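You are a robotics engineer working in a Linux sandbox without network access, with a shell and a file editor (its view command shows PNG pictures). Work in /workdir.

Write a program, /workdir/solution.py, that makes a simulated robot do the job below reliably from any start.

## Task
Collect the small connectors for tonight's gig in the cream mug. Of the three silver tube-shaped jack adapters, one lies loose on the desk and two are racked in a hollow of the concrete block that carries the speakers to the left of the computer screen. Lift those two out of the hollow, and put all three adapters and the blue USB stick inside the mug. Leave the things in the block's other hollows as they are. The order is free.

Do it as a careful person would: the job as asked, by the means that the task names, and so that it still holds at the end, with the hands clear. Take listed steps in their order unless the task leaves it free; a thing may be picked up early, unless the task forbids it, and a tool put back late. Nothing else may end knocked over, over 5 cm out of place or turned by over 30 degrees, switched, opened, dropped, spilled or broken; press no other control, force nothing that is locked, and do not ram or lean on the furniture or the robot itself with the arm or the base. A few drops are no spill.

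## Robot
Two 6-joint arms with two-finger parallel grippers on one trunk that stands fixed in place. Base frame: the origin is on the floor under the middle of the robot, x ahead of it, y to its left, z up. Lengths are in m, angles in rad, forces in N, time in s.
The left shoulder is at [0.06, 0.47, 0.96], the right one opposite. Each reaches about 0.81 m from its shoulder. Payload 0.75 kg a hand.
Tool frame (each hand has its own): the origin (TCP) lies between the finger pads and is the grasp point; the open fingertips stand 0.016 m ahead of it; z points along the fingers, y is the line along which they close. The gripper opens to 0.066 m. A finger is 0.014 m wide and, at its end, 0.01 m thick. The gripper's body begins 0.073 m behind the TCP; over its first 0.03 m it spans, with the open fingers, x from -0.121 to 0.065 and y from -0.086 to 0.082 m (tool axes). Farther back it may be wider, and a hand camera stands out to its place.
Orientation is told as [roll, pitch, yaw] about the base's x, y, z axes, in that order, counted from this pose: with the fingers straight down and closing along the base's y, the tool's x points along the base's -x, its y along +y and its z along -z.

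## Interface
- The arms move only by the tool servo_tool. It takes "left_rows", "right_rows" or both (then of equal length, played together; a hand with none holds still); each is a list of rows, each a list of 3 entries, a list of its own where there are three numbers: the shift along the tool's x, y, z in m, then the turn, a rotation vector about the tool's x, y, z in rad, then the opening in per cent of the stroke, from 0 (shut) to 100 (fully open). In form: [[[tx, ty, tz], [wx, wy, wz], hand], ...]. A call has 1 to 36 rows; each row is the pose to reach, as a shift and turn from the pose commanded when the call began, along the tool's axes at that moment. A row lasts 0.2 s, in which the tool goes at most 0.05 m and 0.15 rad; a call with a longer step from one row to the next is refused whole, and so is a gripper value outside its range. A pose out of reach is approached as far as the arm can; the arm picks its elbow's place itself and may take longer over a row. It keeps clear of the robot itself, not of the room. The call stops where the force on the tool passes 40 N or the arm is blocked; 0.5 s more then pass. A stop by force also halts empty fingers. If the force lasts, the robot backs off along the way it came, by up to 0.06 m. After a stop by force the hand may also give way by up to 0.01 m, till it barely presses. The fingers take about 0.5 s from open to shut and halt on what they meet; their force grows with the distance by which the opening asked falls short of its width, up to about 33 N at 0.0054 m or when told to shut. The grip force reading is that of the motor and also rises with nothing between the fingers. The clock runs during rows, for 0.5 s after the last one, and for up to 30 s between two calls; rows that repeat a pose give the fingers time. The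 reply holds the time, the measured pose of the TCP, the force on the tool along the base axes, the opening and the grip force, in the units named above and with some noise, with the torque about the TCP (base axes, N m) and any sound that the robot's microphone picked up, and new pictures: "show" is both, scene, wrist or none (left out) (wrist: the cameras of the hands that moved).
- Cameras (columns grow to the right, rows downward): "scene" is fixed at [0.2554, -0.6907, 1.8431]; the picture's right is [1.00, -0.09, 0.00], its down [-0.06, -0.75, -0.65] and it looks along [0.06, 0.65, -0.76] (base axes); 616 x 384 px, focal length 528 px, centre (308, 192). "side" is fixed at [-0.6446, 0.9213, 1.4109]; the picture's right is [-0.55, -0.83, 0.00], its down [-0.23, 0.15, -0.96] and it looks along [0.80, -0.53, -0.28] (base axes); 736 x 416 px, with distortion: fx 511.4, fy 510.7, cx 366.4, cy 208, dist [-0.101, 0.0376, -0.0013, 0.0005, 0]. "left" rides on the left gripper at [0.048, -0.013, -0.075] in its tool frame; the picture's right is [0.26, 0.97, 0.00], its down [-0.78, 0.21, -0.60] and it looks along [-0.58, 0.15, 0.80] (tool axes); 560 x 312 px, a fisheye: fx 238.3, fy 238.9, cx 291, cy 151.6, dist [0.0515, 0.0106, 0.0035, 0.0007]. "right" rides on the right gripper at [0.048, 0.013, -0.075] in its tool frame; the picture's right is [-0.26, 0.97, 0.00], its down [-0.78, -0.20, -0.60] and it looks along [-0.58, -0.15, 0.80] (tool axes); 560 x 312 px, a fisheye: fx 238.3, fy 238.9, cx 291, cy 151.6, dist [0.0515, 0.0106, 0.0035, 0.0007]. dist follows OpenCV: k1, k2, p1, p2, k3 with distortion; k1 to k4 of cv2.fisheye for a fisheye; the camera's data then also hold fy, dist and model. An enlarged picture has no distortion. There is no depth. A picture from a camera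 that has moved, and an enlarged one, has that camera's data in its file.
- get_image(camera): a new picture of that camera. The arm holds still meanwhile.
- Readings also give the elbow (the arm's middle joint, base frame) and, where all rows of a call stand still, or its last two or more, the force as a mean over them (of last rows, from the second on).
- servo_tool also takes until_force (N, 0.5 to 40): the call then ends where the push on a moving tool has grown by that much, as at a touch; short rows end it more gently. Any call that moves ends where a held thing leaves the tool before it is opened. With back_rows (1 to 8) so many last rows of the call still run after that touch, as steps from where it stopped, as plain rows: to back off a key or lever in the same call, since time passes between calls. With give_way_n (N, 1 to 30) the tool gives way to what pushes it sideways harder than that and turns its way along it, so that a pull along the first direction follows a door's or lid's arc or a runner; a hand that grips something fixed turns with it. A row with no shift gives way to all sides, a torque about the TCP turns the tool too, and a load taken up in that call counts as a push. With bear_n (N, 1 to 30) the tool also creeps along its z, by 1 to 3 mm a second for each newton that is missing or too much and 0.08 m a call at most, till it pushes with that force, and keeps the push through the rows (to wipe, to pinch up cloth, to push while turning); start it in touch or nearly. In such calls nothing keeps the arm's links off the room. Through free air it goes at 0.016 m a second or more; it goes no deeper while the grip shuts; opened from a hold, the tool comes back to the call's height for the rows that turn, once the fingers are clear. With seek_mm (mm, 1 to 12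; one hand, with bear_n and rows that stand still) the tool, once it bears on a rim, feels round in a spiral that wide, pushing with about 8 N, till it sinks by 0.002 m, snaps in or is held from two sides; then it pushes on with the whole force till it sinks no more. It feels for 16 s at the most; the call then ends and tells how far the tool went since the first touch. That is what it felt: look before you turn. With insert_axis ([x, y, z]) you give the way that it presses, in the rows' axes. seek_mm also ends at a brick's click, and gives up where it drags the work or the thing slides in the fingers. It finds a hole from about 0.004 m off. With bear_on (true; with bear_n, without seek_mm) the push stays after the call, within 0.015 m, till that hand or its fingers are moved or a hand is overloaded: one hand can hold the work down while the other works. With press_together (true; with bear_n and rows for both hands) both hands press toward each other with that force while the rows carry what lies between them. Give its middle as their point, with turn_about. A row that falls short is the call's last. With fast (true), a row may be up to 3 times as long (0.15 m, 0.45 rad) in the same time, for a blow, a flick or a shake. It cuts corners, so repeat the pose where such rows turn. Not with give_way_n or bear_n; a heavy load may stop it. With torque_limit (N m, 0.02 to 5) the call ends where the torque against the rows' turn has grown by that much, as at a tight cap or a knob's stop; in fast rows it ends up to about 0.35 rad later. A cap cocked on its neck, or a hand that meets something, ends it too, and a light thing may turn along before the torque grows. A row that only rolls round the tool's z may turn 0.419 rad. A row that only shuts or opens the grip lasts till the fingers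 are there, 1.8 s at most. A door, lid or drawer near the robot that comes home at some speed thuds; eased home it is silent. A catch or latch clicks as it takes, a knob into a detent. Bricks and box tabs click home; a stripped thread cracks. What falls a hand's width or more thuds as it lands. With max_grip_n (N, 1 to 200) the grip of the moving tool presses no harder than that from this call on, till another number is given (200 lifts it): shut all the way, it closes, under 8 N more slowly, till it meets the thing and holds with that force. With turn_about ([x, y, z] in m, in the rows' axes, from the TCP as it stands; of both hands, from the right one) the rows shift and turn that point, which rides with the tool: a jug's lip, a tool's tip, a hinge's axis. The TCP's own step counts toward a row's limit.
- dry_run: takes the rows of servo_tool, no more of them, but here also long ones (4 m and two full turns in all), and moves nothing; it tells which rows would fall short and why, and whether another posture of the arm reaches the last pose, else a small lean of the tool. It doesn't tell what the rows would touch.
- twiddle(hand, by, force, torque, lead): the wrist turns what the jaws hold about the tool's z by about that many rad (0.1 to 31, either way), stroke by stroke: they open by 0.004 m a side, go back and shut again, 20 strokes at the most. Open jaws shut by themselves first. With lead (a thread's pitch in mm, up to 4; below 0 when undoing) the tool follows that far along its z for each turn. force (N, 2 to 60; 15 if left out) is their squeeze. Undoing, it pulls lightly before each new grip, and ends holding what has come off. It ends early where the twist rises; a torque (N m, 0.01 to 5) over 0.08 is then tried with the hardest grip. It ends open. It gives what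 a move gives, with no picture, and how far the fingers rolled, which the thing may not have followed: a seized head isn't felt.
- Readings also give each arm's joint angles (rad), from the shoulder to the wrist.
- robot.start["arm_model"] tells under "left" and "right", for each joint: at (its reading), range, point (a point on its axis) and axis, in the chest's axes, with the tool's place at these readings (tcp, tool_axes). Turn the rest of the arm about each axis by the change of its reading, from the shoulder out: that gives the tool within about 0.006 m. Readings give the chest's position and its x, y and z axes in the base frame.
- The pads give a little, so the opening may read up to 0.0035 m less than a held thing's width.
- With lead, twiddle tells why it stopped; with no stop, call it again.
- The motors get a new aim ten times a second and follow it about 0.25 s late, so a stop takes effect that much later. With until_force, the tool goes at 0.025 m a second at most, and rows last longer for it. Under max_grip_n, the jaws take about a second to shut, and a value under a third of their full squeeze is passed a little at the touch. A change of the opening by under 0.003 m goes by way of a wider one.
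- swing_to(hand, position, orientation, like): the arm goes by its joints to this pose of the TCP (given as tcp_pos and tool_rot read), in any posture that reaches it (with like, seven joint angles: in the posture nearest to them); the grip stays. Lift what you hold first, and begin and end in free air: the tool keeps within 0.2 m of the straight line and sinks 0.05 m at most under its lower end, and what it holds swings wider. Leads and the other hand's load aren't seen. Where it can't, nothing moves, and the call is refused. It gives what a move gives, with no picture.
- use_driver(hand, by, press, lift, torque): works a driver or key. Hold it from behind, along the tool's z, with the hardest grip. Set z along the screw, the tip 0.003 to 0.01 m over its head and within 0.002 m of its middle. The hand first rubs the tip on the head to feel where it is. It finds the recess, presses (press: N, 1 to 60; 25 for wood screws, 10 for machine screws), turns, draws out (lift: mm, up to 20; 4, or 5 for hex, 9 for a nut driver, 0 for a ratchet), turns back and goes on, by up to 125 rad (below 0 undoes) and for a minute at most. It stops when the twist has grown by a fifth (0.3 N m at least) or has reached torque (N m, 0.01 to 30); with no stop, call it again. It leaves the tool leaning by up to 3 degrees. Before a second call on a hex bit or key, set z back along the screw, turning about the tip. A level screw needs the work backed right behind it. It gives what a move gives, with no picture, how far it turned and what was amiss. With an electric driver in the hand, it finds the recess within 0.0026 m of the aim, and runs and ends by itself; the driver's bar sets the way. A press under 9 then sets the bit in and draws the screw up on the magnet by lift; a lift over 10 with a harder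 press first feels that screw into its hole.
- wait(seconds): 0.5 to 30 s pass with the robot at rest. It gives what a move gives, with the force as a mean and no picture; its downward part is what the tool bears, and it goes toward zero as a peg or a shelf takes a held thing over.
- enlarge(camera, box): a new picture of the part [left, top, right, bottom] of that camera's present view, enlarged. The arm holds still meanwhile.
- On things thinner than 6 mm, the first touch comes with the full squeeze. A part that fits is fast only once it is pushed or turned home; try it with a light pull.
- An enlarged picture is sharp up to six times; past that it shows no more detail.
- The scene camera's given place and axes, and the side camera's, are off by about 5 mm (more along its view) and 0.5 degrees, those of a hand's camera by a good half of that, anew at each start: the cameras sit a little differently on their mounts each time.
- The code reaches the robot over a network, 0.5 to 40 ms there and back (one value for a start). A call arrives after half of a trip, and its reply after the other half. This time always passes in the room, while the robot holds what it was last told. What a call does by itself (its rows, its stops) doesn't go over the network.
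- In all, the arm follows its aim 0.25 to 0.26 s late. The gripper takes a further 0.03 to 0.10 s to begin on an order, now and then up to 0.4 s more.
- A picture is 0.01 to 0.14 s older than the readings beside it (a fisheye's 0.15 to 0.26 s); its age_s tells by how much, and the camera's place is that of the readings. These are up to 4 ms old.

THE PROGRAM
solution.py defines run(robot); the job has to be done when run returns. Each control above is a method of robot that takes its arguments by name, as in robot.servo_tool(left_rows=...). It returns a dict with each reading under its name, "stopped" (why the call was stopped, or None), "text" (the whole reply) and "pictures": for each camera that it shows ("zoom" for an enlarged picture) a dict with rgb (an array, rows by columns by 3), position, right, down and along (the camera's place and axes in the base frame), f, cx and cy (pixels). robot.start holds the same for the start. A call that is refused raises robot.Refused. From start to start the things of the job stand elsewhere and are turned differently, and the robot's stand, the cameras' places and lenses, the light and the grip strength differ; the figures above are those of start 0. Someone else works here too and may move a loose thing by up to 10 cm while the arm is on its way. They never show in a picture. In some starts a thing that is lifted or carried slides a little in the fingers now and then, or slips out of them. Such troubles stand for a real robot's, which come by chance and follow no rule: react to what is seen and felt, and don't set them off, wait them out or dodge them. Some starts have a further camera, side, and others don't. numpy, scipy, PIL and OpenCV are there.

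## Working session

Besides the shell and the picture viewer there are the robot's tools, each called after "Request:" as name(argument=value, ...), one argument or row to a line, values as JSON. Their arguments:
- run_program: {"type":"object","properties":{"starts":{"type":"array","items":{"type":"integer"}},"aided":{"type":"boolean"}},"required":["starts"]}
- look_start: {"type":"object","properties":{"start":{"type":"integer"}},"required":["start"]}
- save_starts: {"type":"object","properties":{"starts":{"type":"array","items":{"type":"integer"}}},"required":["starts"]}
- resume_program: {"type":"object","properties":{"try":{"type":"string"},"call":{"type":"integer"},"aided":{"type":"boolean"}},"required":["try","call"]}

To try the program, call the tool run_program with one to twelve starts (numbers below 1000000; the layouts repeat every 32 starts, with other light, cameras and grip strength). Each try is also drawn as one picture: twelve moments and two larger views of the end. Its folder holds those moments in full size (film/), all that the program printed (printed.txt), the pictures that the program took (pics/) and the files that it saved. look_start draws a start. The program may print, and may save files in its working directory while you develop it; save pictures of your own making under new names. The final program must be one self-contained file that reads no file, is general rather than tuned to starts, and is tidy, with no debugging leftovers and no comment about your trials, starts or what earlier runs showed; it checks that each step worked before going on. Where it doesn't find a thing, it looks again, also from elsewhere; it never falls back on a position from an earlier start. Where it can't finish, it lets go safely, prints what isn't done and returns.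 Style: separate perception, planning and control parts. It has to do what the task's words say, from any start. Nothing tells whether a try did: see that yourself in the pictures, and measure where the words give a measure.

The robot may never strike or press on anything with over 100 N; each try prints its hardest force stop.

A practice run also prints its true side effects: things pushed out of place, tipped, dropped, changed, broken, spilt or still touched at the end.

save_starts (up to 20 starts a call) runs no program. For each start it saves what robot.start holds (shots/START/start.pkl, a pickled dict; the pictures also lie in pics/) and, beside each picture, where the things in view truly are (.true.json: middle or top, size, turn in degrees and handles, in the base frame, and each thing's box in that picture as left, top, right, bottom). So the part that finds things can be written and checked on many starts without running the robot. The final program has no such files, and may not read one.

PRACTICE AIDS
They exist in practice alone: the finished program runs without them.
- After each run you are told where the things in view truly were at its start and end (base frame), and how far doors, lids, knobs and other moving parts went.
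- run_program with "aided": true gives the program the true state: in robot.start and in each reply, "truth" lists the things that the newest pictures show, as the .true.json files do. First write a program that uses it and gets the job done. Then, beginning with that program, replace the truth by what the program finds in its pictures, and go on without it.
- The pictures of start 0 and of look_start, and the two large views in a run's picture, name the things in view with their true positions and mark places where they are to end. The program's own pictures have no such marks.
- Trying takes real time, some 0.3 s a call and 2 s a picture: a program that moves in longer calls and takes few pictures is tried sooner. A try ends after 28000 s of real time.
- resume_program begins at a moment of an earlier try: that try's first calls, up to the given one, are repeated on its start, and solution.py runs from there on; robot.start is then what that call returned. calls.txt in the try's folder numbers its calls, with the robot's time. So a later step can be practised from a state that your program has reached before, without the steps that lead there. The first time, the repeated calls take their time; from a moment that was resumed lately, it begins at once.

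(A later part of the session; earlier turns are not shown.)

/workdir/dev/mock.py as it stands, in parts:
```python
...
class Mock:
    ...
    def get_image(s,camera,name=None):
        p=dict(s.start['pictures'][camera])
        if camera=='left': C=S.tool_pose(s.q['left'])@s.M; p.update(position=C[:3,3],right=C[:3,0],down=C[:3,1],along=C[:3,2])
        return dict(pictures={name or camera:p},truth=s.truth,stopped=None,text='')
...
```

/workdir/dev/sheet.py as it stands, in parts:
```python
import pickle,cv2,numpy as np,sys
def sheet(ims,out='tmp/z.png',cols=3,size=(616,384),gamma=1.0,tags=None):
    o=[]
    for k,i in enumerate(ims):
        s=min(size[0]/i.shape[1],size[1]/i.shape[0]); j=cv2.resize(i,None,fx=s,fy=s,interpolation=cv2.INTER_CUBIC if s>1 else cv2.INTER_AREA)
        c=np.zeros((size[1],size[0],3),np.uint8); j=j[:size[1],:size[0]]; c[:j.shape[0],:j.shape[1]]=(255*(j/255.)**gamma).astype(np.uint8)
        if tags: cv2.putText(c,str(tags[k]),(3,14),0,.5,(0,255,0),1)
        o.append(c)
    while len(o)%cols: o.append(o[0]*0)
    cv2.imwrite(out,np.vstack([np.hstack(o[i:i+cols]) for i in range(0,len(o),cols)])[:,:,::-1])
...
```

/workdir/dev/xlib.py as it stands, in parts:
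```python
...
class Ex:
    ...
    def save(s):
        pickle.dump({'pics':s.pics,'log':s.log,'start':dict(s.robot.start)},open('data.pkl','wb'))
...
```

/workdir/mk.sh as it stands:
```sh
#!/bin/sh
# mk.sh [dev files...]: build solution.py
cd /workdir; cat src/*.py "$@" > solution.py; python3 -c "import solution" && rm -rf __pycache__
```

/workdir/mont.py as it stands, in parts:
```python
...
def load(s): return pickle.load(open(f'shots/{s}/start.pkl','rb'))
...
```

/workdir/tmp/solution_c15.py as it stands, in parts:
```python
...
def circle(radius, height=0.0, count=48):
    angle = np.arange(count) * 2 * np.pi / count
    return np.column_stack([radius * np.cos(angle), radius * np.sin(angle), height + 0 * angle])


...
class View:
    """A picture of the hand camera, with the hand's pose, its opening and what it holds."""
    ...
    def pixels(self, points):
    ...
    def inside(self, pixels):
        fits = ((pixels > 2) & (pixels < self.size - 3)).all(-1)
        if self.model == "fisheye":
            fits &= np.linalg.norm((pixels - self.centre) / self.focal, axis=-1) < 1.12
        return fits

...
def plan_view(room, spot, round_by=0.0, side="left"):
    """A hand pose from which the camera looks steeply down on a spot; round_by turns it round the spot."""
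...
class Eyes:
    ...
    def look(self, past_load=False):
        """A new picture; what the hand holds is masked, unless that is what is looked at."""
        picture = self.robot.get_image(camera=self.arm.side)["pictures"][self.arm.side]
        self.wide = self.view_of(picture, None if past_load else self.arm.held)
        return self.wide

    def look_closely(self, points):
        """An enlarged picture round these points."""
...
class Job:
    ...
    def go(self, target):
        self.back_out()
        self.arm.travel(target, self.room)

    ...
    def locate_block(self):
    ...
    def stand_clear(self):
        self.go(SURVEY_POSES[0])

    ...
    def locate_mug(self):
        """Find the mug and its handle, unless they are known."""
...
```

View /workdir/runs/069_start348/film.png

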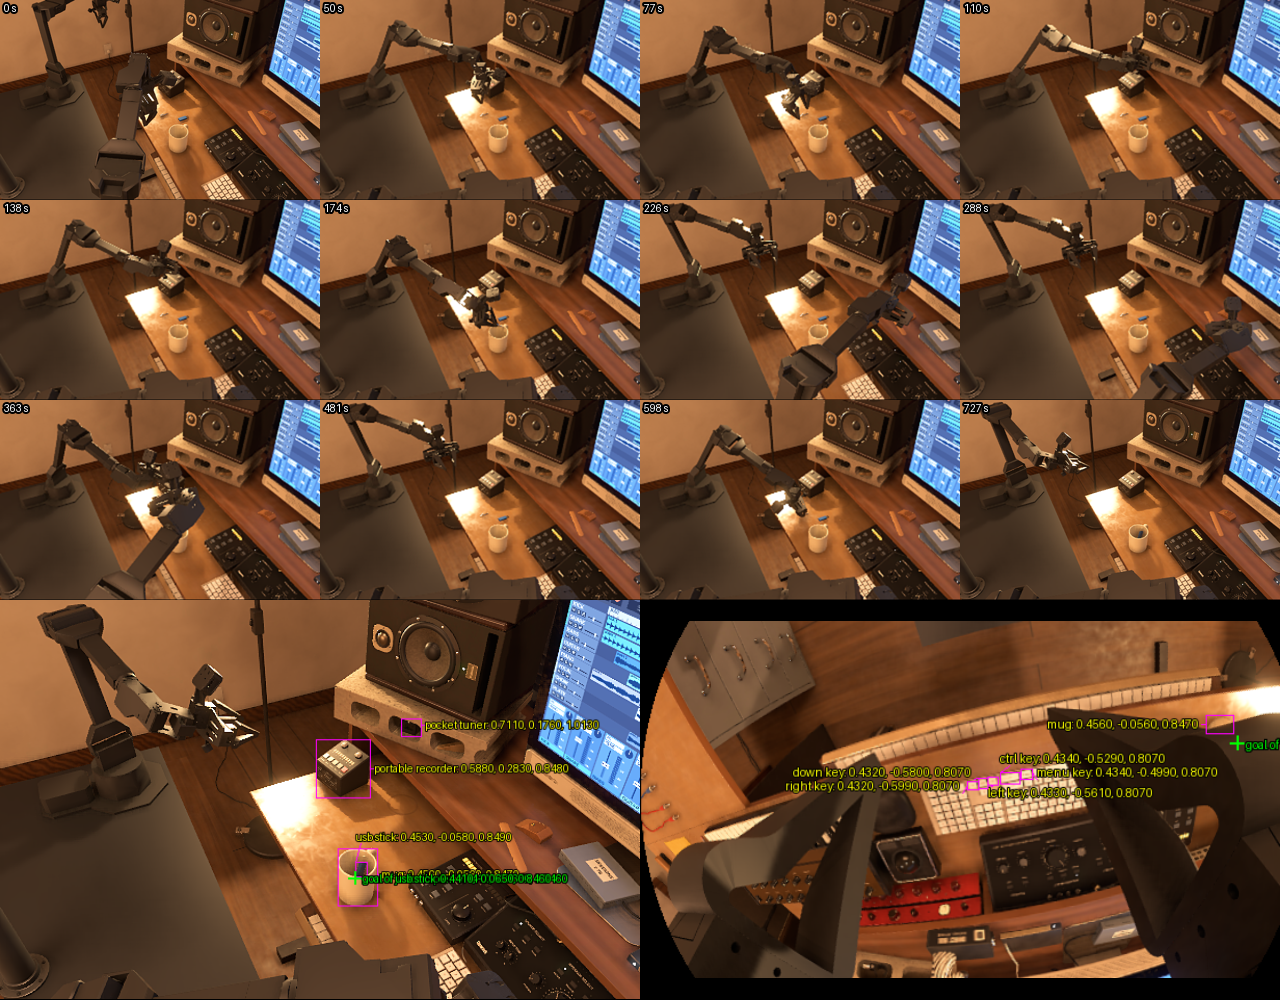

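```bash
cd /workdir && cat > dev/inmug.py <<'EOF'
# inmug.py RUN start...: crops round the mug in the last pictures of the hand camera -> tmp/z.png
import sys, glob, json, re, numpy as np, cv2
sys.path.insert(0, '/workdir')
import importlib.util
spec = importlib.util.spec_from_file_location('sol', '/workdir/tmp/solution_c15.py'); sol = importlib.util.module_from_spec(spec); sys.modules['sol']=sol; spec.loader.exec_module(sol)
run = sys.argv[1]
rows = []
for arg in sys.argv[2:]:
    s, x, y, t = arg.split(',')
    t = np.radians(float(t)); axis = np.array([float(x) - .0195*np.cos(t), float(y) - .0195*np.sin(t), 0.83])
    files = sorted(glob.glob(f'runs/{run}_start{s}/pics/*_left.json'), key=lambda f: int(f.split('/')[-1].split('_')[0]))
    cands = []
    for f in files[-16:]:
        d = json.load(open(f)); im = cv2.imread(f[:-5] + '.png')
        d['rgb'] = im
        try: v = sol.View(d)
        except Exception as e: print(f, e, d.keys()); continue
        sight = axis - v.camera[:3, 3]
        px = v.pixels(axis + sol.circle(0.05))
        if not v.inside(px.mean(0)): continue
        steep = -sight[2] / np.linalg.norm(sight)
        c = px.mean(0); h = np.ptp(px, axis=0).max() * 0.7
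        M = np.array([[130/h, 0, 130 - c[0]*130/h], [0, 130/h, 130 - c[1]*130/h]])
        crop = cv2.warpAffine(im, M, (260, 260), flags=cv2.INTER_CUBIC)
        crop = (255 * (crop / 255.) ** 0.7).astype(np.uint8)
        cv2.putText(crop, f"{s} {f.split('/')[-1][:3]}", (3, 14), 0, .5, (0, 255, 0), 1)
        cands.append((steep, int(f.split('/')[-1].split('_')[0]), crop))
    best = sorted(sorted(cands, key=lambda c: -c[0])[:5], key=lambda c: c[1])
    row = [c[2] for c in best] + [np.zeros((260, 260, 3), np.uint8)] * (5 - len(best))
    rows.append(np.hstack(row))
cv2.imwrite('tmp/z.png', np.vstack(rows))
EOF
python3 dev/inmug.py 069 338,0.417,0.019,95 342,0.471,0.03,159 344,0.375,-0.115,-18 348,0.456,-0.056,30; rm -rf __pycache__ tmp/__pycache__
```

```text
(no output)
```

View /workdir/tmp/z.png

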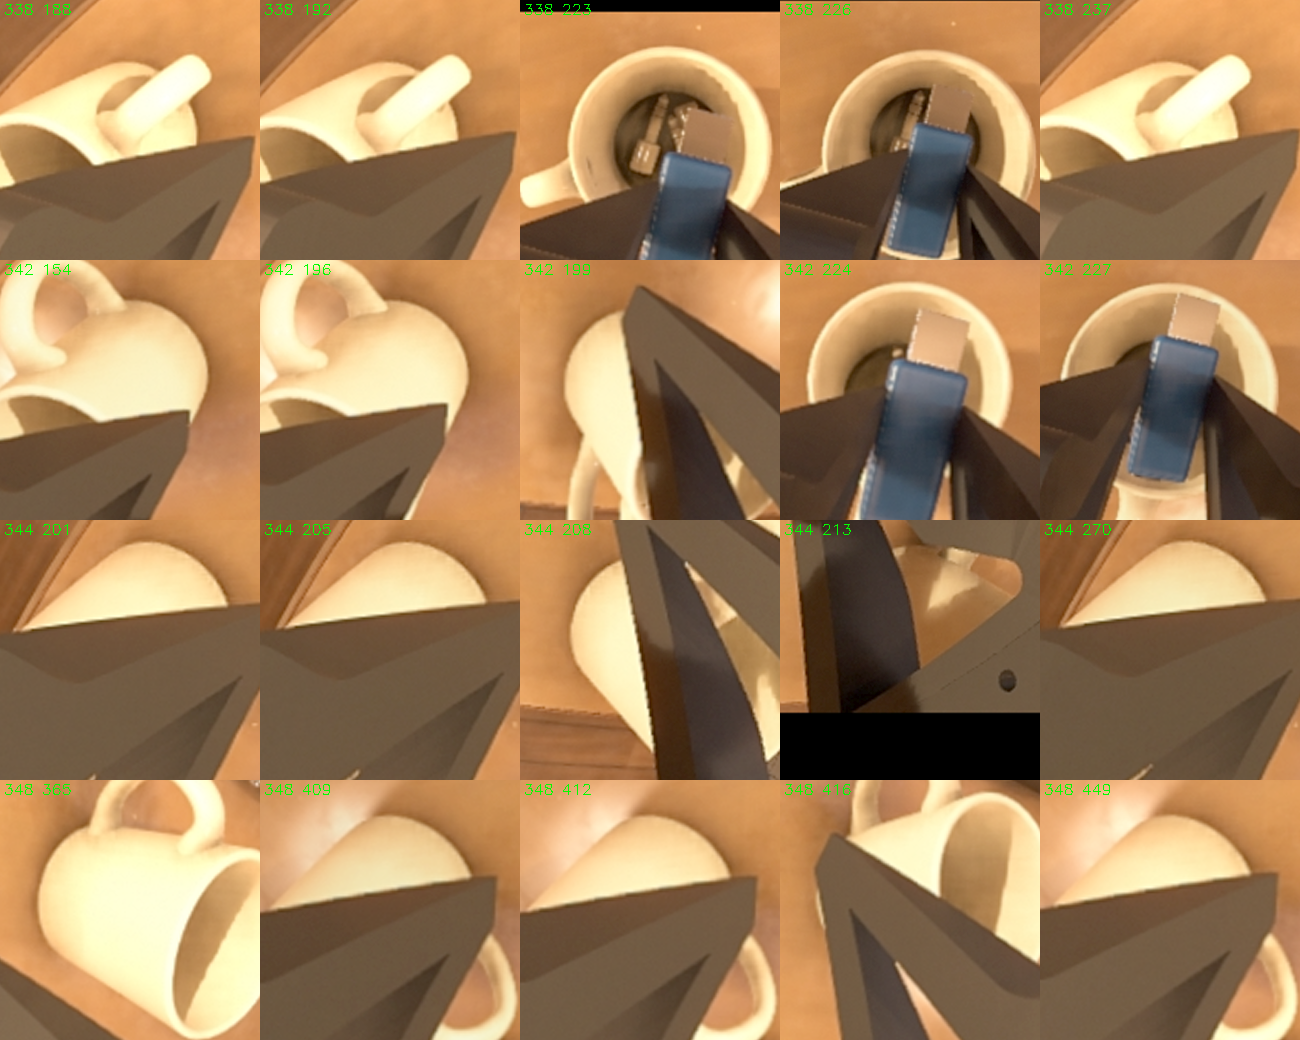

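```bash
cd /workdir && cat > dev/inspect.py <<'EOF'


def run(robot):
    job = Job(robot)
    job.locate_block(); job.locate_mug()
    foot = job.room.mug[:3, 3]
    seen = {}
    from PIL import Image
    crops = []
    for round_by in (0, 0.9, -0.9):
        tool = plan_view(job.room, foot + 0.02 * Z, round_by)
        if tool is None: continue
        job.go(tool)
        job.eyes.look()
        v = job.eyes.look_closely(foot + 0.03 * Z + circle(0.045))
        crops.append(np.asarray(Image.fromarray((255 * (v.rgb / 255) ** 0.6).astype(np.uint8)).resize((400, 400))))
        r = robot.get_image(camera='left')
        print([(t.get('name'), t.get('middle')) for t in r.get('truth', []) if isinstance(t, dict) and ('adapter' in str(t.get('name')) or 'usb' in str(t.get('name')))])
    Image.fromarray(np.hstack(crops)).save('inmug.png')
    job.stand_clear()
EOF
./mk.sh dev/inspect.py; for s in 338 342 344 348; do tail -1 runs/069_start$s/calls.txt; done
```

```text
205 379.7 s servo_tool
205 380.3 s servo_tool
236 442.8 s servo_tool
405 727.3 s servo_tool
```

Request:
resume_program(
  try="069_start338",
  call=205,
  aided=true,
)

```text
start 338: the program ran to its end; ended at 437 s after 25 calls; force stops 0; side effects: none; picture: runs/070_start338/film.png
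truly, at the start (base frame, m): jack adapter middle [0.642, 0.333, 1.0], turned -58.0 degrees; mug middle [0.417, 0.019, 0.847], turned 95.0 degrees; jack adapter middle [0.664, 0.3, 1.0], turned -60.0 degrees; jack adapter middle [0.474, 0.18, 0.806], turned -90.0 degrees; usb stick middle [0.546, 0.12, 0.804], turned -90.0 degrees; ctrl key middle [0.44, -0.239, 0.807], slid to -0.0 (shut 0.0, open 0.002); fn key middle [0.439, -0.263, 0.807], slid to -0.0 (shut 0.0, open 0.002); shift key middle [0.458, -0.249, 0.809], slid to -0.0 (shut 0.0, open 0.002); caps key middle [0.476, -0.245, 0.81], slid to -0.0 (shut 0.0, open 0.002); alt key middle [0.439, -0.286, 0.807], slid to -0.0 (shut 0.0, open 0.002); z key middle [0.457, -0.279, 0.809], slid to -0.0 (shut 0.0, open 0.002); tab key middle [0.494, -0.243, 0.812], slid to -0.0 (shut 0.0, open 0.002); a key middle [0.475, -0.271, 0.81], slid to -0.0 (shut 0.0, open 0.002); x key middle [0.456, -0.298, 0.809], slid to -0.0 (shut 0.0, open 0.002); q key middle [0.494, -0.266, 0.812], slid to -0.0 (shut 0.0, open 0.002); s key middle [0.475, -0.289, 0.81], slid to -0.0 (shut 0.0, open 0.002)
truly, at the end (base frame, m): jack adapter middle [0.407, -0.009, 0.816], turned -128.0 degrees; mug middle [0.417, 0.019, 0.847], turned 95.0 degrees; jack adapter middle [0.422, 0.003, 0.812], turned -43.0 degrees; jack adapter middle [0.43, 0.0, 0.82], turned 38.0 degrees; usb stick middle [0.412, -0.001, 0.825], turned -135.0 degrees; recorder record button middle [0.572, 0.292, 0.875], slid to -0.0 (shut 0.0, open 0.002); recorder play button middle [0.568, 0.31, 0.875], slid to -0.0 (shut 0.0, open 0.002); recorder check button middle [0.564, 0.328, 0.875], slid to -0.0 (shut 0.0, open 0.002); recorder new button middle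 [0.56, 0.346, 0.875], slid to -0.0 (shut 0.0, open 0.002); recorder power button middle [0.556, 0.364, 0.875], slid to -0.0 (shut 0.0, open 0.002); portable recorder middle [0.588, 0.333, 0.848], turned -78.0 degrees; pocket tuner middle [0.711, 0.226, 1.013], turned -59.0 degrees; right key middle [0.432, -0.549, 0.807], slid to -0.0 (shut 0.0, open 0.002); pad 0 key middle [0.431, -0.581, 0.807], slid to -0.0 (shut 0.0, open 0.002); down key middle [0.432, -0.53, 0.807], slid to -0.0 (shut 0.0, open 0.002); left key middle [0.433, -0.511, 0.807], slid to -0.0 (shut 0.0, open 0.002)
truly, parts that move: ctrl key slides from 0 (shut) to 2 (open) mm: -0 at the start, -0 to -0 on the way, -0 at the end; fn key slides from 0 (shut) to 2 (open) mm: -0 at the start, -0 to -0 on the way, -0 at the end; shift key slides from 0 (shut) to 2 (open) mm: -0 at the start, -0 to -0 on the way, -0 at the end; caps key slides from 0 (shut) to 2 (open) mm: -0 at the start, -0 to -0 on the way, -0 at the end; alt key slides from 0 (shut) to 2 (open) mm: -0 at the start, -0 to -0 on the way, -0 at the end; z key slides from 0 (shut) to 2 (open) mm: -0 at the start, -0 to -0 on the way, -0 at the end; tab key slides from 0 (shut) to 2 (open) mm: -0 at the start, -0 to -0 on the way, -0 at the end; a key slides from 0 (shut) to 2 (open) mm: -0 at the start, -0 to -0 on the way, -0 at the end
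[('jack adapter', None), ('jack adapter', None), ('jack adapter', None), ('usb stick', None)]
[('jack adapter', None), ('jack adapter', None), ('jack adapter', None), ('usb stick', None)]
[('jack adapter', None), ('jack adapter', None), ('jack adapter', None), ('usb stick', None)]
```

```bash
cd /workdir; ./mk.sh dev/trace.py; cat dev/trace.py | head -90; cat dev/events.py
```

```text
import pickle,time as _time
np.set_printoptions(precision=3,suppress=True,linewidth=170)
def six(T): return np.r_[T[:3,3]*1e3,turn_vector(T[:3,:3])/DEG].round(1)
LOG=[]; CAP=700
def say(*a): LOG.append(('%d '%len(SPY.log))+' '.join(map(str,a)))
class Spy:
    def __init__(s,robot):
        s.r=robot; s.start=robot.start; s.Refused=robot.Refused; s.pics=[]; s.log=[]; s.rd=robot.start; s.now=[t for t in robot.start.get('truth',[]) if t['name'] in('jack adapter','usb stick','mug')]
    def __getattr__(s,name):
        f=getattr(s.r,name)
        def g(**k):
            if len(s.log)>CAP: raise SystemExit('cap')
            r=f(**k); rest={a:b for a,b in r.items() if a not in('pictures','text')}
            if 'truth' in rest: s.now=rest['truth']=[t for t in rest['truth'] if t['name'] in('jack adapter','usb stick','mug','wooden shim','leather pick pouch')]
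            s.log.append((name,rest))
            if "left_tcp_pos" in rest: s.rd=rest
            if r.get('stopped'): say('STOP',r['stopped'],r['text'][:0])
            if 'sound' in r['text'] or 'hear' in r['text']: say('SOUND',[l for l in r['text'].split('\n') if 'sound' in l or 'hear' in l])
            for c,p in (r.get('pictures') or {}).items():
                E=JOB.helper if k.get('camera')=='right' or c=='right' else JOB.eyes
                s.pics.append(dict(p,rgb=cv2.imencode('.png',np.asarray(p['rgb']))[1],call=len(s.log),truth=s.now,hand=E.arm.tool,opening=E.arm.opening,mount=E.mount,side=E.arm.side,
                   held=E.arm.held and (E.arm.held.shape.name,E.arm.held.pose),block=JOB.room and JOB.room.block,mug=JOB.room and JOB.room.mug,tag=STACK[-1] if STACK else ''))
            return r
        return g
STACK=[]
def _wrap(name,show):
    f=globals()[name]
    def g(*a,**k):
        t=_time.process_time(); r=f(*a,**k); say(' ',name,'p%d'%(len(SPY.pics)-1),show(r,*a),'%.1fs'%(_time.process_time()-t)); return r
    globals()[name]=g
def mm(p): return (np.asarray(p)*1e3).round(1)
def hd(T):
    z=T[:3,2]; y=T[:3,1]; h=heading_of(np.cross(y,Z)); f=np.array([np.cos(h),np.sin(h),0])
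    return 'h%.0f d%.0f l%.0f'%(h/DEG,np.arctan2(-z[2],z@f)/DEG,np.arcsin(y[2])/DEG)
def truth(): return ' '.join('%s%s y%d t%d'%(t['name'][0],mm(t['centre']).round().astype(int),t['yaw'],t['tilt']) for t in SPY.now)
_wrap('find_mount',lambda r,*a:(six(r[0]),round(r[1],2)))
_wrap('find_block',lambda r,*a:(six(r[0]) if r[0] is not None else None,round(r[1],2)))
_wrap('find_mug',lambda r,*a:(mm(r[0][:3,3]) if r[0] is not None else None,round(float(r[1]),2)))
_wrap('with_handle',lambda r,*a:'%.0f'%(heading_of(r[:3,0])/DEG))
_wrap('find_barrel_faces',lambda r,*a:' '.join('%.2f%s'%(m,mm(p)) for m,p in r)+' '+truth())
_wrap('find_again',lambda r,*a:'%.2f%s h%.0f'%(r[0],mm(r[1].middle()),heading_of(r[1].pose[:3,0])/DEG) if r[1] else None)
_fc=find_connectors
_wrap('find_connectors',lambda r,*a:' '.join('%.2f%s h%.0f'%(m,mm(c.middle()),heading_of(c.pose[:3,0])/DEG) for m,c in r if m>.15))
_wrap('plan_mug_shift',lambda r,*a:r is not None and mm(r))
_wrap('plan_desk_grasp',lambda r,*a:r and '%s tip %s op %.0f gap %.0f'%(hd(r.tool),mm(place(r.tool,TIP)),r.opening*1e3,r.gap*1e3))
_wrap('plan_barrel_grasp',lambda r,*a:r and '%s heel %s op %.0f gap %.1f'%(hd(r.tool),mm(place(r.tool,HEEL)),r.opening*1e3,r.gap*1e3))
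_wrap('plan_stroke',lambda r,room,held,*a:[(hd(T),mm(place(T,held.at(0))),'slope %.1f'%(np.arcsin((T@held.pose)[2,0])/DEG)) for T in r])
def hp(S): return '%s h%.1f p%.1f r%.1f'%(mm(S[:3,3]),heading_of(S[:3,0])/DEG,np.arcsin(S[2,0])/DEG,np.arcsin(S[2,1])/DEG)
_wrap('follow_shim',lambda r,*a:'%.2f'%r[1])
_wrap('find_shim',lambda r,*a:'%s %.2f'%(hp(r[0]),r[1]))
_wrap('plan_rake',lambda r,S,H:(r and '%s %.3f way %s'%(hd(r[0]),stretch(r[0]),mm(r[1])),'hold %.3f'%stretch(S@SHIM_HOLDS['right'])))
_wrap('plan_shim_grip',lambda r,S:'%s %.3f'%(hd(r),stretch(S@r)))
_wrap('plan_shim_return',lambda r,*a:hp(r))
_wrap('plan_release',lambda r,room,hand,held,*a:'%s mid %s'%(hd(r),mm(place(r,held.middle()))))
_fc2=find_connectors
def find_connectors(*a,**k): return (_fc if len(a)>5 else _fc2)(*a,**k)
def _method(cls,name,show=None):
    f=getattr(cls,name)
    def g(self,*a,**k):
        if not show: say(name,*[x.name for x in a if isinstance(x,Shape)]); STACK.append(name)
        try: r=f(self,*a,**k)
        except Exception as e:
            if not hasattr(e,'said'): e.said=1; say('EXC in',name,repr(e))
            raise
        finally:
            if not show: STACK.pop()
        if show: say(' ',name,'p%d'%(len(SPY.pics)-1),show(self,r,*a))
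        return r
    setattr(cls,name,g)
for _n in('calibrate','locate_block','fetch_racked','fetch_loose','deliver','take_barrel','take_shim','pass_shim','lay_shim_back','pull_forward','search','look_into_hollow','put_down','slide_mug'): _method(Job,_n)
_method(Job,'steer',lambda s,r,T,*a:'heel %s miss %s F %s'%(mm(place(s.in_block_frame(),HEEL)),mm(place(s.in_block_frame(),HEEL)-place(T,HEEL)),np.round(SPY.rd['left_force'])))
_method(Job,'grip',lambda s,r,*a:'op %.1f held %s %s'%(s.arm.opening*1e3,six(s.arm.held.pose),truth()))
_method(Job,'sight_mug',lambda s,r,*a:'mug %s held mid %s %s'%(mm(s.room.mug[:3,3]),mm(place(s.arm.tool,s.arm.held.middle() if s.arm.held else TIP)-s.room.mug[:3,3]),truth()))
_method(Arm,'touch_down',lambda s,r,*a:'%.1f F %s'%(r*1e3,np.round(SPY.rd[s.side+'_force'])))
_method(Job,'sight_shim',lambda s,r,e,*a:'%s | in hand %s'%(hp(r),six(inverse(r)@e.arm.tool@inverse(SHIM_HOLDS[e.arm.side]))))
_method(Job,'sight_held_shim',lambda s,r:str(six(s.arm.held.pose)))
_method(Job,'grip_shim',lambda s,r,a:'op %.1f %s'%(a.opening*1e3,truth()))
def run(robot):
    global SPY,JOB
    SPY=Spy(robot); JOB=Job(SPY)
    try: JOB.run()
    finally:
        open('trace.txt','w').write('\n'.join(LOG)+'\n'); pickle.dump(dict(pics=SPY.pics,log=SPY.log),open('data.pkl','wb'))
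        print('calls',len(SPY.log),'pics',len(SPY.pics),'cpu',round(_time.process_time()))
"""events.py RUN...: moves of the things while not held, setbacks, max true state at the end"""
import sys,glob,pickle,numpy as np,re
for pat in sys.argv[1:]:
  for d in sorted(glob.glob('/workdir/runs/'+pat+'*')):
    try: log=pickle.load(open(d+'/data.pkl','rb'))['log']
    except Exception as e: print(d,e); continue
    tr=open(d+'/trace.txt').read().split('\n'); ev=[]; prev=None
    for i,(n,r) in enumerate(log):
        if 'truth' not in r: continue
        now=[(t['name'][0],np.array(t['centre'])) for t in r['truth']]
        if prev:
            for k,c in now:
                old=[p for q,p in prev if q==k]
                gone=[p for p in old if not any(q==k and np.linalg.norm(p-x)<.004 for q,x in now)]
                if old and min(np.linalg.norm(c-p) for p in old)>.006 and gone:
                    p=min(gone,key=lambda p:np.linalg.norm(c-p))
                    if abs(c[2]-p[2])<.003 and (c[2]<.808 or k=='m' or abs(c[2]-1)<.001): ev.append('%d:%s%s>%s'%(i+1,k,(p*1e3).astype(int)[:2],((c-p)*1e3).round().astype(int)[:2]))
        prev=now if not prev else now+[(q,p) for q,p in prev if q!='j' and not any(q==k for k,_ in now)]
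    mug=[c for k,c in prev if k=='m'][0]
    last=[r['truth'] for n,r in log if 'truth' in r and sum(t['name']!='mug' for t in r['truth'])==4]
    ok=last and ''.join(t['name'][0] if np.linalg.norm(np.array(t['centre'])[:2]-mug[:2])<.05 and .809<t['centre'][2]<.9 else '!' for t in last[-1] if t['name']!='mug')
    print(d.split('/')[-1],'in:',ok,'moves:',*ev,'|',*[re.sub(r"EXC in (\w+) Setback\('(the )?",'',l)[:45] for l in tr if 'EXC' in l or 'STOP' in l or 'SOUND' in l])
```

Request:
run_program(
  starts=[350,351,352,353,354,355,356,357,358,359,360,361],
  aided=true,
)

```text
start 350: the program ran to its end; ended at 447 s after 221 calls; force stops 0; side effects: none; picture: runs/071_start350/film.png
truly, at the start (base frame, m): jack adapter middle [0.592, 0.283, 1.0], turned -58.0 degrees; mug middle [0.355, -0.003, 0.847], turned 172.0 degrees; jack adapter middle [0.614, 0.25, 1.0], turned -60.0 degrees; jack adapter middle [0.424, 0.13, 0.806], turned -90.0 degrees; usb stick middle [0.496, 0.07, 0.804], turned -90.0 degrees; ctrl key middle [0.39, -0.289, 0.807], slid to -0.0 (shut 0.0, open 0.002); interface link button middle [0.525, -0.129, 0.836], slid to -0.0 (shut 0.0, open 0.002); shift key middle [0.408, -0.299, 0.809], slid to -0.0 (shut 0.0, open 0.002); interface mute button middle [0.524, -0.165, 0.836], slid to -0.0 (shut 0.0, open 0.002); fn key middle [0.389, -0.313, 0.807], slid to -0.0 (shut 0.0, open 0.002); caps key middle [0.426, -0.295, 0.81], slid to -0.0 (shut 0.0, open 0.002); piano f 2 key middle [0.341, -0.119, 0.73], turned to -0.0 degrees (shut 0.0, open 3.0); tab key middle [0.444, -0.293, 0.812], slid to -0.0 (shut 0.0, open 0.002); piano g 2 key middle [0.342, -0.143, 0.73], turned to -0.0 degrees (shut 0.0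, open 3.0); piano e 2 key middle [0.342, -0.096, 0.73], turned to -0.0 degrees (shut 0.0, open 3.0); piano a 2 key middle [0.342, -0.167, 0.73], turned to -0.0 degrees (shut 0.0, open 3.0)
truly, at the end (base frame, m): mug middle [0.355, -0.003, 0.847], turned 172.0 degrees; jack adapter middle [0.381, -0.014, 0.817], turned -18.0 degrees; usb stick middle [0.375, -0.007, 0.826], turned -97.0 degrees; recorder new button middle [0.51, 0.296, 0.875], slid to -0.0 (shut 0.0, open 0.002); recorder check button middle [0.514, 0.278, 0.875], slid to -0.0 (shut 0.0, open 0.002); recorder power button middle [0.506, 0.314, 0.875], slid to -0.0 (shut 0.0, open 0.002); recorder play button middle [0.518, 0.26, 0.875], slid to -0.0 (shut 0.0, open 0.002); recorder record button middle [0.522, 0.242, 0.875], slid to -0.0 (shut 0.0, open 0.002); portable recorder middle [0.538, 0.283, 0.848], turned -78.0 degrees; pocket tuner middle [0.661, 0.176, 1.013], turned -59.0 degrees; left key middle [0.383, -0.561, 0.807], slid to -0.0 (shut 0.0, open 0.002); down key middle [0.382, -0.58, 0.807], slid to -0.0 (shut 0.0, open 0.002); ctrl key middle [0.383, -0.529, 0.807], slid to -0.0 (shut 0.0, open 0.002); right key middle [0.382, -0.599, 0.807], slid to -0.0 (shut 0.0, open 0.002); menu key middle [0.384, -0.499, 0.807], slid to -0.0 (shut 0.0, open 0.002); pad 0 key middle [0.381, -0.631, 0.807], slid to -0.0 (shut 0.0, open 0.002)
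truly, parts that move: ctrl key slides from 0 (shut) to 2 (open) mm: -0 at the start, -0 to -0 on the way, -0 at the end; interface link button slides from 0 (shut) to 2 (open) mm: -0 at the start, -0 to -0 on the way, -0 at the end; shift key slides from 0 (shut) to 2 (open) mm: -0 at the start, -0 to -0 on the way, -0 at the end; interface mute button slides from 0 (shut) to 2 (open) mm: -0 at the start, -0 to -0 on the way, -0 at the end; fn key slides from 0 (shut) to 2 (open) mm: -0 at the start, -0 to -0 on the way, -0 at the end; caps key slides from 0 (shut) to 2 (open) mm: -0 at the start, -0 to -0 on the way, -0 at the end; piano f 2 key turns from 0 (shut) to 3 (open) degrees: -0 at the start, -0 to -0 on the way, -0 at the end; tab key slides from 0 (shut) to 2 (open) mm: -0 at the start, -0 to -0 on the way, -0 at the end
A jack adapter is in the mug.
A jack adapter is in the mug.
Setback: the jack adapter is not where it was
A jack adapter is in the mug.
A USB stick is in the mug.
All four connectors are in the mug.
calls 221 pics 60 cpu 103

start 351: the program ran to its end; ended at 584 s after 298 calls; force stops 0; side effects: none; picture: runs/071_start351/film.png
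truly, at the start (base frame, m): jack adapter middle [0.642, 0.383, 1.0], turned -58.0 degrees; mug middle [0.409, -0.005, 0.847], turned -67.0 degrees; jack adapter middle [0.664, 0.35, 1.0], turned -60.0 degrees; jack adapter middle [0.474, 0.23, 0.806], turned -90.0 degrees; usb stick middle [0.546, 0.17, 0.804], turned -90.0 degrees; ctrl key middle [0.44, -0.189, 0.807], slid to -0.0 (shut 0.0, open 0.002); fn key middle [0.439, -0.213, 0.807], slid to -0.0 (shut 0.0, open 0.002); shift key middle [0.458, -0.199, 0.809], slid to -0.0 (shut 0.0, open 0.002); alt key middle [0.439, -0.236, 0.807], slid to -0.0 (shut 0.0, open 0.002); caps key middle [0.476, -0.195, 0.81], slid to -0.0 (shut 0.0, open 0.002); z key middle [0.457, -0.229, 0.809], slid to -0.0 (shut 0.0, open 0.002); a key middle [0.475, -0.221, 0.81], slid to -0.0 (shut 0.0, open 0.002); tab key middle [0.494, -0.193, 0.812], slid to -0.0 (shut 0.0, open 0.002); x key middle [0.456, -0.248, 0.809], slid to -0.0 (shut 0.0, open 0.002); s key middle [0.475, -0.239, 0.81], slid to -0.0 (shut 0.0, open 0.002); q key middle [0.493, -0.216, 0.812], slid to -0.0 (shut 0.0, open 0.002)
truly, at the end (base frame, m): jack adapter middle [0.409, 0.001, 0.825], turned -127.0 degrees; mug middle [0.409, -0.005, 0.847], turned -67.0 degrees; usb stick middle [0.407, 0.027, 0.827], turned 133.0 degrees; recorder record button middle [0.572, 0.342, 0.875], slid to -0.0 (shut 0.0, open 0.002); recorder play button middle [0.568, 0.36, 0.875], slid to -0.0 (shut 0.0, open 0.002); recorder check button middle [0.564, 0.378, 0.875], slid to -0.0 (shut 0.0, open 0.002); recorder new button middle [0.56, 0.396, 0.875], slid to -0.0 (shut 0.0, open 0.002); recorder power button middle [0.556, 0.414, 0.875], slid to -0.0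 (shut 0.0, open 0.002); portable recorder middle [0.588, 0.383, 0.848], turned -78.0 degrees; pocket tuner middle [0.711, 0.276, 1.013], turned -59.0 degrees; piano c 2 key middle [0.392, 0.052, 0.73], turned to -0.0 degrees (shut 0.0, open 3.0); pad dot key middle [0.43, -0.559, 0.807], slid to -0.0 (shut 0.0, open 0.002); enter key middle [0.43, -0.578, 0.807], slid to -0.0 (shut 0.0, open 0.002); pad 0 key middle [0.431, -0.531, 0.807], slid to -0.0 (shut 0.0, open 0.002); piano d 2 key middle [0.393, 0.028, 0.731], turned to -0.0 degrees (shut 0.0, open 3.0); right key middle [0.432, -0.499, 0.807], slid to -0.0 (shut 0.0, open 0.002)
truly, parts that move: ctrl key slides from 0 (shut) to 2 (open) mm: -0 at the start, -0 to -0 on the way, -0 at the end; fn key slides from 0 (shut) to 2 (open) mm: -0 at the start, -0 to -0 on the way, -0 at the end; shift key slides from 0 (shut) to 2 (open) mm: -0 at the start, -0 to -0 on the way, -0 at the end; alt key slides from 0 (shut) to 2 (open) mm: -0 at the start, -0 to -0 on the way, -0 at the end; caps key slides from 0 (shut) to 2 (open) mm: -0 at the start, -0 to -0 on the way, -0 at the end; z key slides from 0 (shut) to 2 (open) mm: -0 at the start, -0 to -0 on the way, -0 at the end; a key slides from 0 (shut) to 2 (open) mm: -0 at the start, -0 to -0 on the way, -0 at the end; tab key slides from 0 (shut) to 2 (open) mm: -0 at the start, -0 to -0 on the way, -0 at the end
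A jack adapter is in the mug.
Setback: the jack adapter has slipped out of the fingers
Setback: the jack adapter has slipped out of the fingers
A jack adapter is in the mug.
A jack adapter is in the mug.
A USB stick is in the mug.
All four connectors are in the mug.
calls 298 pics 80 cpu 137

start 352: the program ran to its end; ended at 439 s after 207 calls; force stops 0; side effects: none; picture: runs/071_start352/film.png
truly, at the start (base frame, m): jack adapter middle [0.592, 0.283, 1.0], turned -58.0 degrees; mug middle [0.379, -0.068, 0.847], turned -79.0 degrees; jack adapter middle [0.614, 0.25, 1.0], turned -60.0 degrees; jack adapter middle [0.424, 0.13, 0.806], turned -90.0 degrees; usb stick middle [0.496, 0.07, 0.804], turned -90.0 degrees; ctrl key middle [0.39, -0.289, 0.807], slid to -0.0 (shut 0.0, open 0.002); fn key middle [0.389, -0.313, 0.807], slid to -0.0 (shut 0.0, open 0.002); shift key middle [0.408, -0.299, 0.809], slid to -0.0 (shut 0.0, open 0.002); caps key middle [0.426, -0.295, 0.81], slid to -0.0 (shut 0.0, open 0.002); alt key middle [0.389, -0.336, 0.807], slid to -0.0 (shut 0.0, open 0.002); z key middle [0.407, -0.329, 0.809], slid to -0.0 (shut 0.0, open 0.002); tab key middle [0.444, -0.293, 0.812], slid to -0.0 (shut 0.0, open 0.002); a key middle [0.425, -0.321, 0.81], slid to -0.0 (shut 0.0, open 0.002); tick key middle [0.462, -0.289, 0.814], slid to -0.0 (shut 0.0, open 0.002); x key middle [0.406, -0.348, 0.809], slid to -0.0 (shut 0.0, open 0.002); q key middle [0.444, -0.316, 0.812], slid to -0.0 (shut 0.0, open 0.002)
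truly, at the end (base frame, m): jack adapter middle [0.391, -0.044, 0.813], turned 28.0 degrees; mug middle [0.379, -0.068, 0.847], turned -79.0 degrees; jack adapter middle [0.379, -0.058, 0.813], turned 46.0 degrees; usb stick middle [0.374, -0.044, 0.819], turned -142.0 degrees; recorder new button middle [0.51, 0.296, 0.875], slid to -0.0 (shut 0.0, open 0.002); recorder check button middle [0.514, 0.278, 0.875], slid to -0.0 (shut 0.0, open 0.002); recorder power button middle [0.506, 0.314, 0.875], slid to -0.0 (shut 0.0, open 0.002); recorder play button middle [0.518, 0.26, 0.875], slid to -0.0 (shut 0.0, open 0.002); recorder record button middle [0.522, 0.242, 0.875], slid to -0.0 (shut 0.0, open 0.002); portable recorder middle [0.538, 0.283, 0.848], turned -78.0 degrees; pocket tuner middle [0.661, 0.176, 1.013], turned -59.0 degrees; left key middle [0.383, -0.561, 0.807], slid to -0.0 (shut 0.0, open 0.002); ctrl key middle [0.384, -0.529, 0.807], slid to -0.0 (shut 0.0, open 0.002); down key middle [0.382, -0.58, 0.807], slid to -0.0 (shut 0.0, open 0.002); right key middle [0.382, -0.599, 0.807], slid to -0.0 (shut 0.0, open 0.002); menu key middle [0.384, -0.499, 0.807], slid to -0.0 (shut 0.0, open 0.002)
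truly, parts that move: ctrl key slides from 0 (shut) to 2 (open) mm: -0 at the start, -0 to -0 on the way, -0 at the end; fn key slides from 0 (shut) to 2 (open) mm: -0 at the start, -0 to -0 on the way, -0 at the end; shift key slides from 0 (shut) to 2 (open) mm: -0 at the start, -0 to -0 on the way, -0 at the end; caps key slides from 0 (shut) to 2 (open) mm: -0 at the start, -0 to -0 on the way, -0 at the end; alt key slides from 0 (shut) to 2 (open) mm: -0 at the start, -0 to -0 on the way, -0 at the end; z key slides from 0 (shut) to 2 (open) mm: -0 at the start, -0 to -0 on the way, -0 at the end; tab key slides from 0 (shut) to 2 (open) mm: -0 at the start, -0 to -0 on the way, -0 at the end; a key slides from 0 (shut) to 2 (open) mm: -0 at the start, -0 to -0 on the way, -0 at the end
A jack adapter is in the mug.
A jack adapter is in the mug.
Setback: the jack adapter is not where it was
A jack adapter is in the mug.
A USB stick is in the mug.
All four connectors are in the mug.
calls 207 pics 58 cpu 116

start 353: the program ran to its end; ended at 484 s after 244 calls; force stops 0; side effects: none; picture: runs/071_start353/film.png
truly, at the start (base frame, m): jack adapter middle [0.692, 0.283, 1.0], turned -58.0 degrees; mug middle [0.464, 0.033, 0.847], turned -85.0 degrees; jack adapter middle [0.714, 0.25, 1.0], turned -60.0 degrees; jack adapter middle [0.524, 0.13, 0.806], turned -90.0 degrees; usb stick middle [0.596, 0.07, 0.804], turned -90.0 degrees; piano d 2 key middle [0.443, -0.072, 0.731], turned to -0.0 degrees (shut 0.0, open 3.0); piano c 2 key middle [0.442, -0.048, 0.73], turned to -0.0 degrees (shut 0.0, open 3.0); piano e 2 key middle [0.442, -0.096, 0.73], turned to -0.0 degrees (shut 0.0, open 3.0); piano f 2 key middle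 [0.441, -0.119, 0.73], turned to -0.0 degrees (shut 0.0, open 3.0); piano g 2 key middle [0.442, -0.142, 0.73], turned to -0.0 degrees (shut 0.0, open 3.0); piano a 2 key middle [0.442, -0.167, 0.73], turned to -0.0 degrees (shut 0.0, open 3.0); piano b 2 key middle [0.441, -0.19, 0.73], turned to -0.0 degrees (shut 0.0, open 3.0); ctrl key middle [0.49, -0.289, 0.807], slid to -0.0 (shut 0.0, open 0.002); piano c 3 key middle [0.442, -0.213, 0.73], turned to -0.0 degrees (shut 0.0, open 3.0); piano d 3 key middle [0.443, -0.237, 0.731], turned to -0.0 degrees (shut 0.0, open 3.0); fn key middle [0.489, -0.313, 0.807], slid to -0.0 (shut 0.0, open 0.002)
truly, at the end (base frame, m): jack adapter middle [0.467, 0.052, 0.812], turned -94.0 degrees; mug middle [0.464, 0.033, 0.847], turned -82.0 degrees; jack adapter middle [0.472, 0.064, 0.813], turned 62.0 degrees; jack adapter middle [0.476, 0.048, 0.817], turned 148.0 degrees; usb stick middle [0.46, 0.044, 0.825], turned 35.0 degrees; recorder power button middle [0.606, 0.314, 0.875], slid to -0.0 (shut 0.0, open 0.002); recorder new button middle [0.61, 0.296, 0.875], slid to -0.0 (shut 0.0, open 0.002); recorder check button middle [0.614, 0.278, 0.875], slid to -0.0 (shut 0.0, open 0.002); recorder play button middle [0.618, 0.26, 0.875], slid to -0.0 (shut 0.0, open 0.002); recorder record button middle [0.622, 0.242, 0.875], slid to -0.0 (shut 0.0, open 0.002); portable recorder middle [0.638, 0.283, 0.848], turned -78.0 degrees; pocket tuner middle [0.761, 0.176, 1.013], turned -59.0 degrees; left key middle [0.483, -0.561, 0.807], slid to -0.0 (shut 0.0, open 0.002); down key middle [0.482, -0.58, 0.807], slid to -0.0 (shut 0.0, open 0.002); ctrl key middle [0.484, -0.529, 0.807], slid to -0.0 (shut 0.0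, open 0.002); menu key middle [0.484, -0.499, 0.807], slid to -0.0 (shut 0.0, open 0.002)
truly, parts that move: piano d 2 key turns from 0 (shut) to 3 (open) degrees: -0 at the start, -0 to -0 on the way, -0 at the end; piano c 2 key turns from 0 (shut) to 3 (open) degrees: -0 at the start, -0 to -0 on the way, -0 at the end; piano e 2 key turns from 0 (shut) to 3 (open) degrees: -0 at the start, -0 to -0 on the way, -0 at the end; piano f 2 key turns from 0 (shut) to 3 (open) degrees: -0 at the start, -0 to -0 on the way, -0 at the end; piano g 2 key turns from 0 (shut) to 3 (open) degrees: -0 at the start, -0 to -0 on the way, -0 at the end; piano a 2 key turns from 0 (shut) to 3 (open) degrees: -0 at the start, -0 to -0 on the way, -0 at the end; piano b 2 key turns from 0 (shut) to 3 (open) degrees: -0 at the start, -0 to -0 on the way, -0 at the end; ctrl key slides from 0 (shut) to 2 (open) mm: -0 at the start, -0 to -0 on the way, -0 at the end
A jack adapter is in the mug.
A jack adapter is in the mug.
A jack adapter is in the mug.
A USB stick is in the mug.
All four connectors are in the mug.
calls 244 pics 63 cpu 114

start 354: the program ran to its end; ended at 418 s after 203 calls; force stops 0; side effects: none; picture: runs/071_start354/film.png
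truly, at the start (base frame, m): jack adapter middle [0.642, 0.333, 1.0], turned -58.0 degrees; mug middle [0.426, 0.073, 0.847], turned 24.0 degrees; jack adapter middle [0.664, 0.3, 1.0], turned -60.0 degrees; jack adapter middle [0.474, 0.18, 0.806], turned -90.0 degrees; usb stick middle [0.546, 0.12, 0.804], turned -90.0 degrees; ctrl key middle [0.44, -0.239, 0.807], slid to -0.0 (shut 0.0, open 0.002); floor lamp switch middle [0.585, 0.98, 0.991], turned to 24.0 degrees (shut 0.0, open 24.0); fn key middle [0.439, -0.263, 0.807], slid to -0.0 (shut 0.0, open 0.002); shift key middle [0.458, -0.249, 0.809], slid to -0.0 (shut 0.0, open 0.002); caps key middle [0.476, -0.245, 0.81], slid to -0.0 (shut 0.0, open 0.002); alt key middle [0.439, -0.286, 0.807], slid to -0.0 (shut 0.0, open 0.002); piano g 2 key middle [0.392, -0.093, 0.73], turned to -0.0 degrees (shut 0.0, open 3.0); piano f 2 key middle [0.391, -0.069, 0.73], turned to -0.0 degrees (shut 0.0, open 3.0); piano a 2 key middle [0.392, -0.117, 0.73], turned to -0.0 degrees (shut 0.0, open 3.0); z key middle [0.457, -0.279, 0.809], slid to -0.0 (shut 0.0, open 0.002); piano e 2 key middle [0.392, -0.047, 0.73], turned to -0.0 degrees (shut 0.0, open 3.0)
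truly, at the end (base frame, m): jack adapter middle [0.423, 0.063, 0.815], turned -50.0 degrees; mug middle [0.426, 0.073, 0.847], turned 24.0 degrees; jack adapter middle [0.406, 0.068, 0.812], turned -77.0 degrees; jack adapter middle [0.421, 0.072, 0.82], turned 45.0 degrees; usb stick middle [0.408, 0.072, 0.825], turned -130.0 degrees; recorder play button middle [0.568, 0.31, 0.875], slid to -0.0 (shut 0.0, open 0.002); recorder record button middle [0.572, 0.292, 0.875], slid to -0.0 (shut 0.0, open 0.002); recorder check button middle [0.564, 0.328, 0.875], slid to -0.0 (shut 0.0, open 0.002); recorder new button middle [0.56, 0.346, 0.875], slid to -0.0 (shut 0.0, open 0.002); recorder power button middle [0.556, 0.364, 0.875], slid to -0.0 (shut 0.0, open 0.002); portable recorder middle [0.588, 0.333, 0.848], turned -78.0 degrees; pocket tuner middle [0.711, 0.226, 1.013], turned -59.0 degrees; right key middle [0.432, -0.549, 0.807], slid to -0.0 (shut 0.0, open 0.002); pad 0 key middle [0.431, -0.581, 0.807], slid to -0.0 (shut 0.0, open 0.002); down key middle [0.432, -0.53, 0.807], slid to -0.0 (shut 0.0, open 0.002); left key middle [0.433, -0.511, 0.807], slid to -0.0 (shut 0.0, open 0.002)
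truly, parts that move: ctrl key slides from 0 (shut) to 2 (open) mm: -0 at the start, -0 to -0 on the way, -0 at the end; floor lamp switch turns from 0 (shut) to 24 (open) degrees: 24 at the start, 24 to 24 on the way, 24 at the end; fn key slides from 0 (shut) to 2 (open) mm: -0 at the start, -0 to -0 on the way, -0 at the end; shift key slides from 0 (shut) to 2 (open) mm: -0 at the start, -0 to -0 on the way, -0 at the end; caps key slides from 0 (shut) to 2 (open) mm: -0 at the start, -0 to -0 on the way, -0 at the end; alt key slides from 0 (shut) to 2 (open) mm: -0 at the start, -0 to -0 on the way, -0 at the end; piano g 2 key turns from 0 (shut) to 3 (open) degrees: -0 at the start, -0 to -0 on the way, -0 at the end; piano f 2 key turns from 0 (shut) to 3 (open) degrees: -0 at the start, -0 to -0 on the way, -0 at the end
A jack adapter is in the mug.
A jack adapter is in the mug.
A jack adapter is in the mug.
A USB stick is in the mug.
All four connectors are in the mug.
calls 203 pics 53 cpu 103

start 355: the program ran to its end; ended at 463 s after 235 calls; force stops 0; side effects: none; picture: runs/071_start355/film.png
truly, at the start (base frame, m): jack adapter middle [0.642, 0.283, 1.0], turned -58.0 degrees; mug middle [0.461, -0.057, 0.847], turned 33.0 degrees; jack adapter middle [0.664, 0.25, 1.0], turned -60.0 degrees; jack adapter middle [0.474, 0.13, 0.806], turned -90.0 degrees; usb stick middle [0.546, 0.07, 0.804], turned -90.0 degrees; ctrl key middle [0.44, -0.289, 0.807], slid to -0.0 (shut 0.0, open 0.002); fn key middle [0.439, -0.313, 0.807], slid to -0.0 (shut 0.0, open 0.002); shift key middle [0.458, -0.299, 0.809], slid to -0.0 (shut 0.0, open 0.002); caps key middle [0.476, -0.295, 0.81], slid to -0.0 (shut 0.0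, open 0.002); alt key middle [0.439, -0.336, 0.807], slid to -0.0 (shut 0.0, open 0.002); tab key middle [0.494, -0.293, 0.812], slid to -0.0 (shut 0.0, open 0.002); z key middle [0.457, -0.329, 0.809], slid to -0.0 (shut 0.0, open 0.002); a key middle [0.475, -0.321, 0.81], slid to -0.0 (shut 0.0, open 0.002); interface mute button middle [0.575, -0.164, 0.836], slid to -0.0 (shut 0.0, open 0.002); tick key middle [0.512, -0.289, 0.814], slid to -0.0 (shut 0.0, open 0.002); interface link button middle [0.575, -0.129, 0.836], slid to -0.0 (shut 0.0, open 0.002)
truly, at the end (base frame, m): jack adapter middle [0.444, -0.059, 0.813], turned -130.0 degrees; mug middle [0.461, -0.057, 0.847], turned 33.0 degrees; jack adapter middle [0.437, -0.067, 0.813], turned -128.0 degrees; usb stick middle [0.451, -0.075, 0.833], turned 40.0 degrees; recorder power button middle [0.556, 0.314, 0.875], slid to -0.0 (shut 0.0, open 0.002); recorder new button middle [0.56, 0.296, 0.875], slid to -0.0 (shut 0.0, open 0.002); recorder check button middle [0.564, 0.278, 0.875], slid to -0.0 (shut 0.0, open 0.002); recorder play button middle [0.568, 0.26, 0.875], slid to -0.0 (shut 0.0, open 0.002); recorder record button middle [0.572, 0.242, 0.875], slid to -0.0 (shut 0.0, open 0.002); portable recorder middle [0.588, 0.283, 0.848], turned -78.0 degrees; pocket tuner middle [0.711, 0.176, 1.013], turned -59.0 degrees; left key middle [0.433, -0.561, 0.807], slid to -0.0 (shut 0.0, open 0.002); down key middle [0.432, -0.58, 0.807], slid to -0.0 (shut 0.0, open 0.002); ctrl key middle [0.434, -0.529, 0.807], slid to -0.0 (shut 0.0, open 0.002); right key middle [0.432, -0.599, 0.807], slid to -0.0 (shut 0.0, open 0.002); menu key middle [0.434, -0.499, 0.807], slid to -0.0 (shut 0.0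, open 0.002)
truly, parts that move: ctrl key slides from 0 (shut) to 2 (open) mm: -0 at the start, -0 to -0 on the way, -0 at the end; fn key slides from 0 (shut) to 2 (open) mm: -0 at the start, -0 to -0 on the way, -0 at the end; shift key slides from 0 (shut) to 2 (open) mm: -0 at the start, -0 to -0 on the way, -0 at the end; caps key slides from 0 (shut) to 2 (open) mm: -0 at the start, -0 to -0 on the way, -0 at the end; alt key slides from 0 (shut) to 2 (open) mm: -0 at the start, -0 to -0 on the way, -0 at the end; tab key slides from 0 (shut) to 2 (open) mm: -0 at the start, -0 to -0 on the way, -0 at the end; z key slides from 0 (shut) to 2 (open) mm: -0 at the start, -0 to -0 on the way, -0 at the end; a key slides from 0 (shut) to 2 (open) mm: -0 at the start, -0 to -0 on the way, -0 at the end
A jack adapter is in the mug.
A jack adapter is in the mug.
A jack adapter is in the mug.
A USB stick is in the mug.
All four connectors are in the mug.
calls 235 pics 60 cpu 107

start 356: the program ran to its end; ended at 431 s after 207 calls; force stops 0; side effects: none; picture: runs/071_start356/film.png
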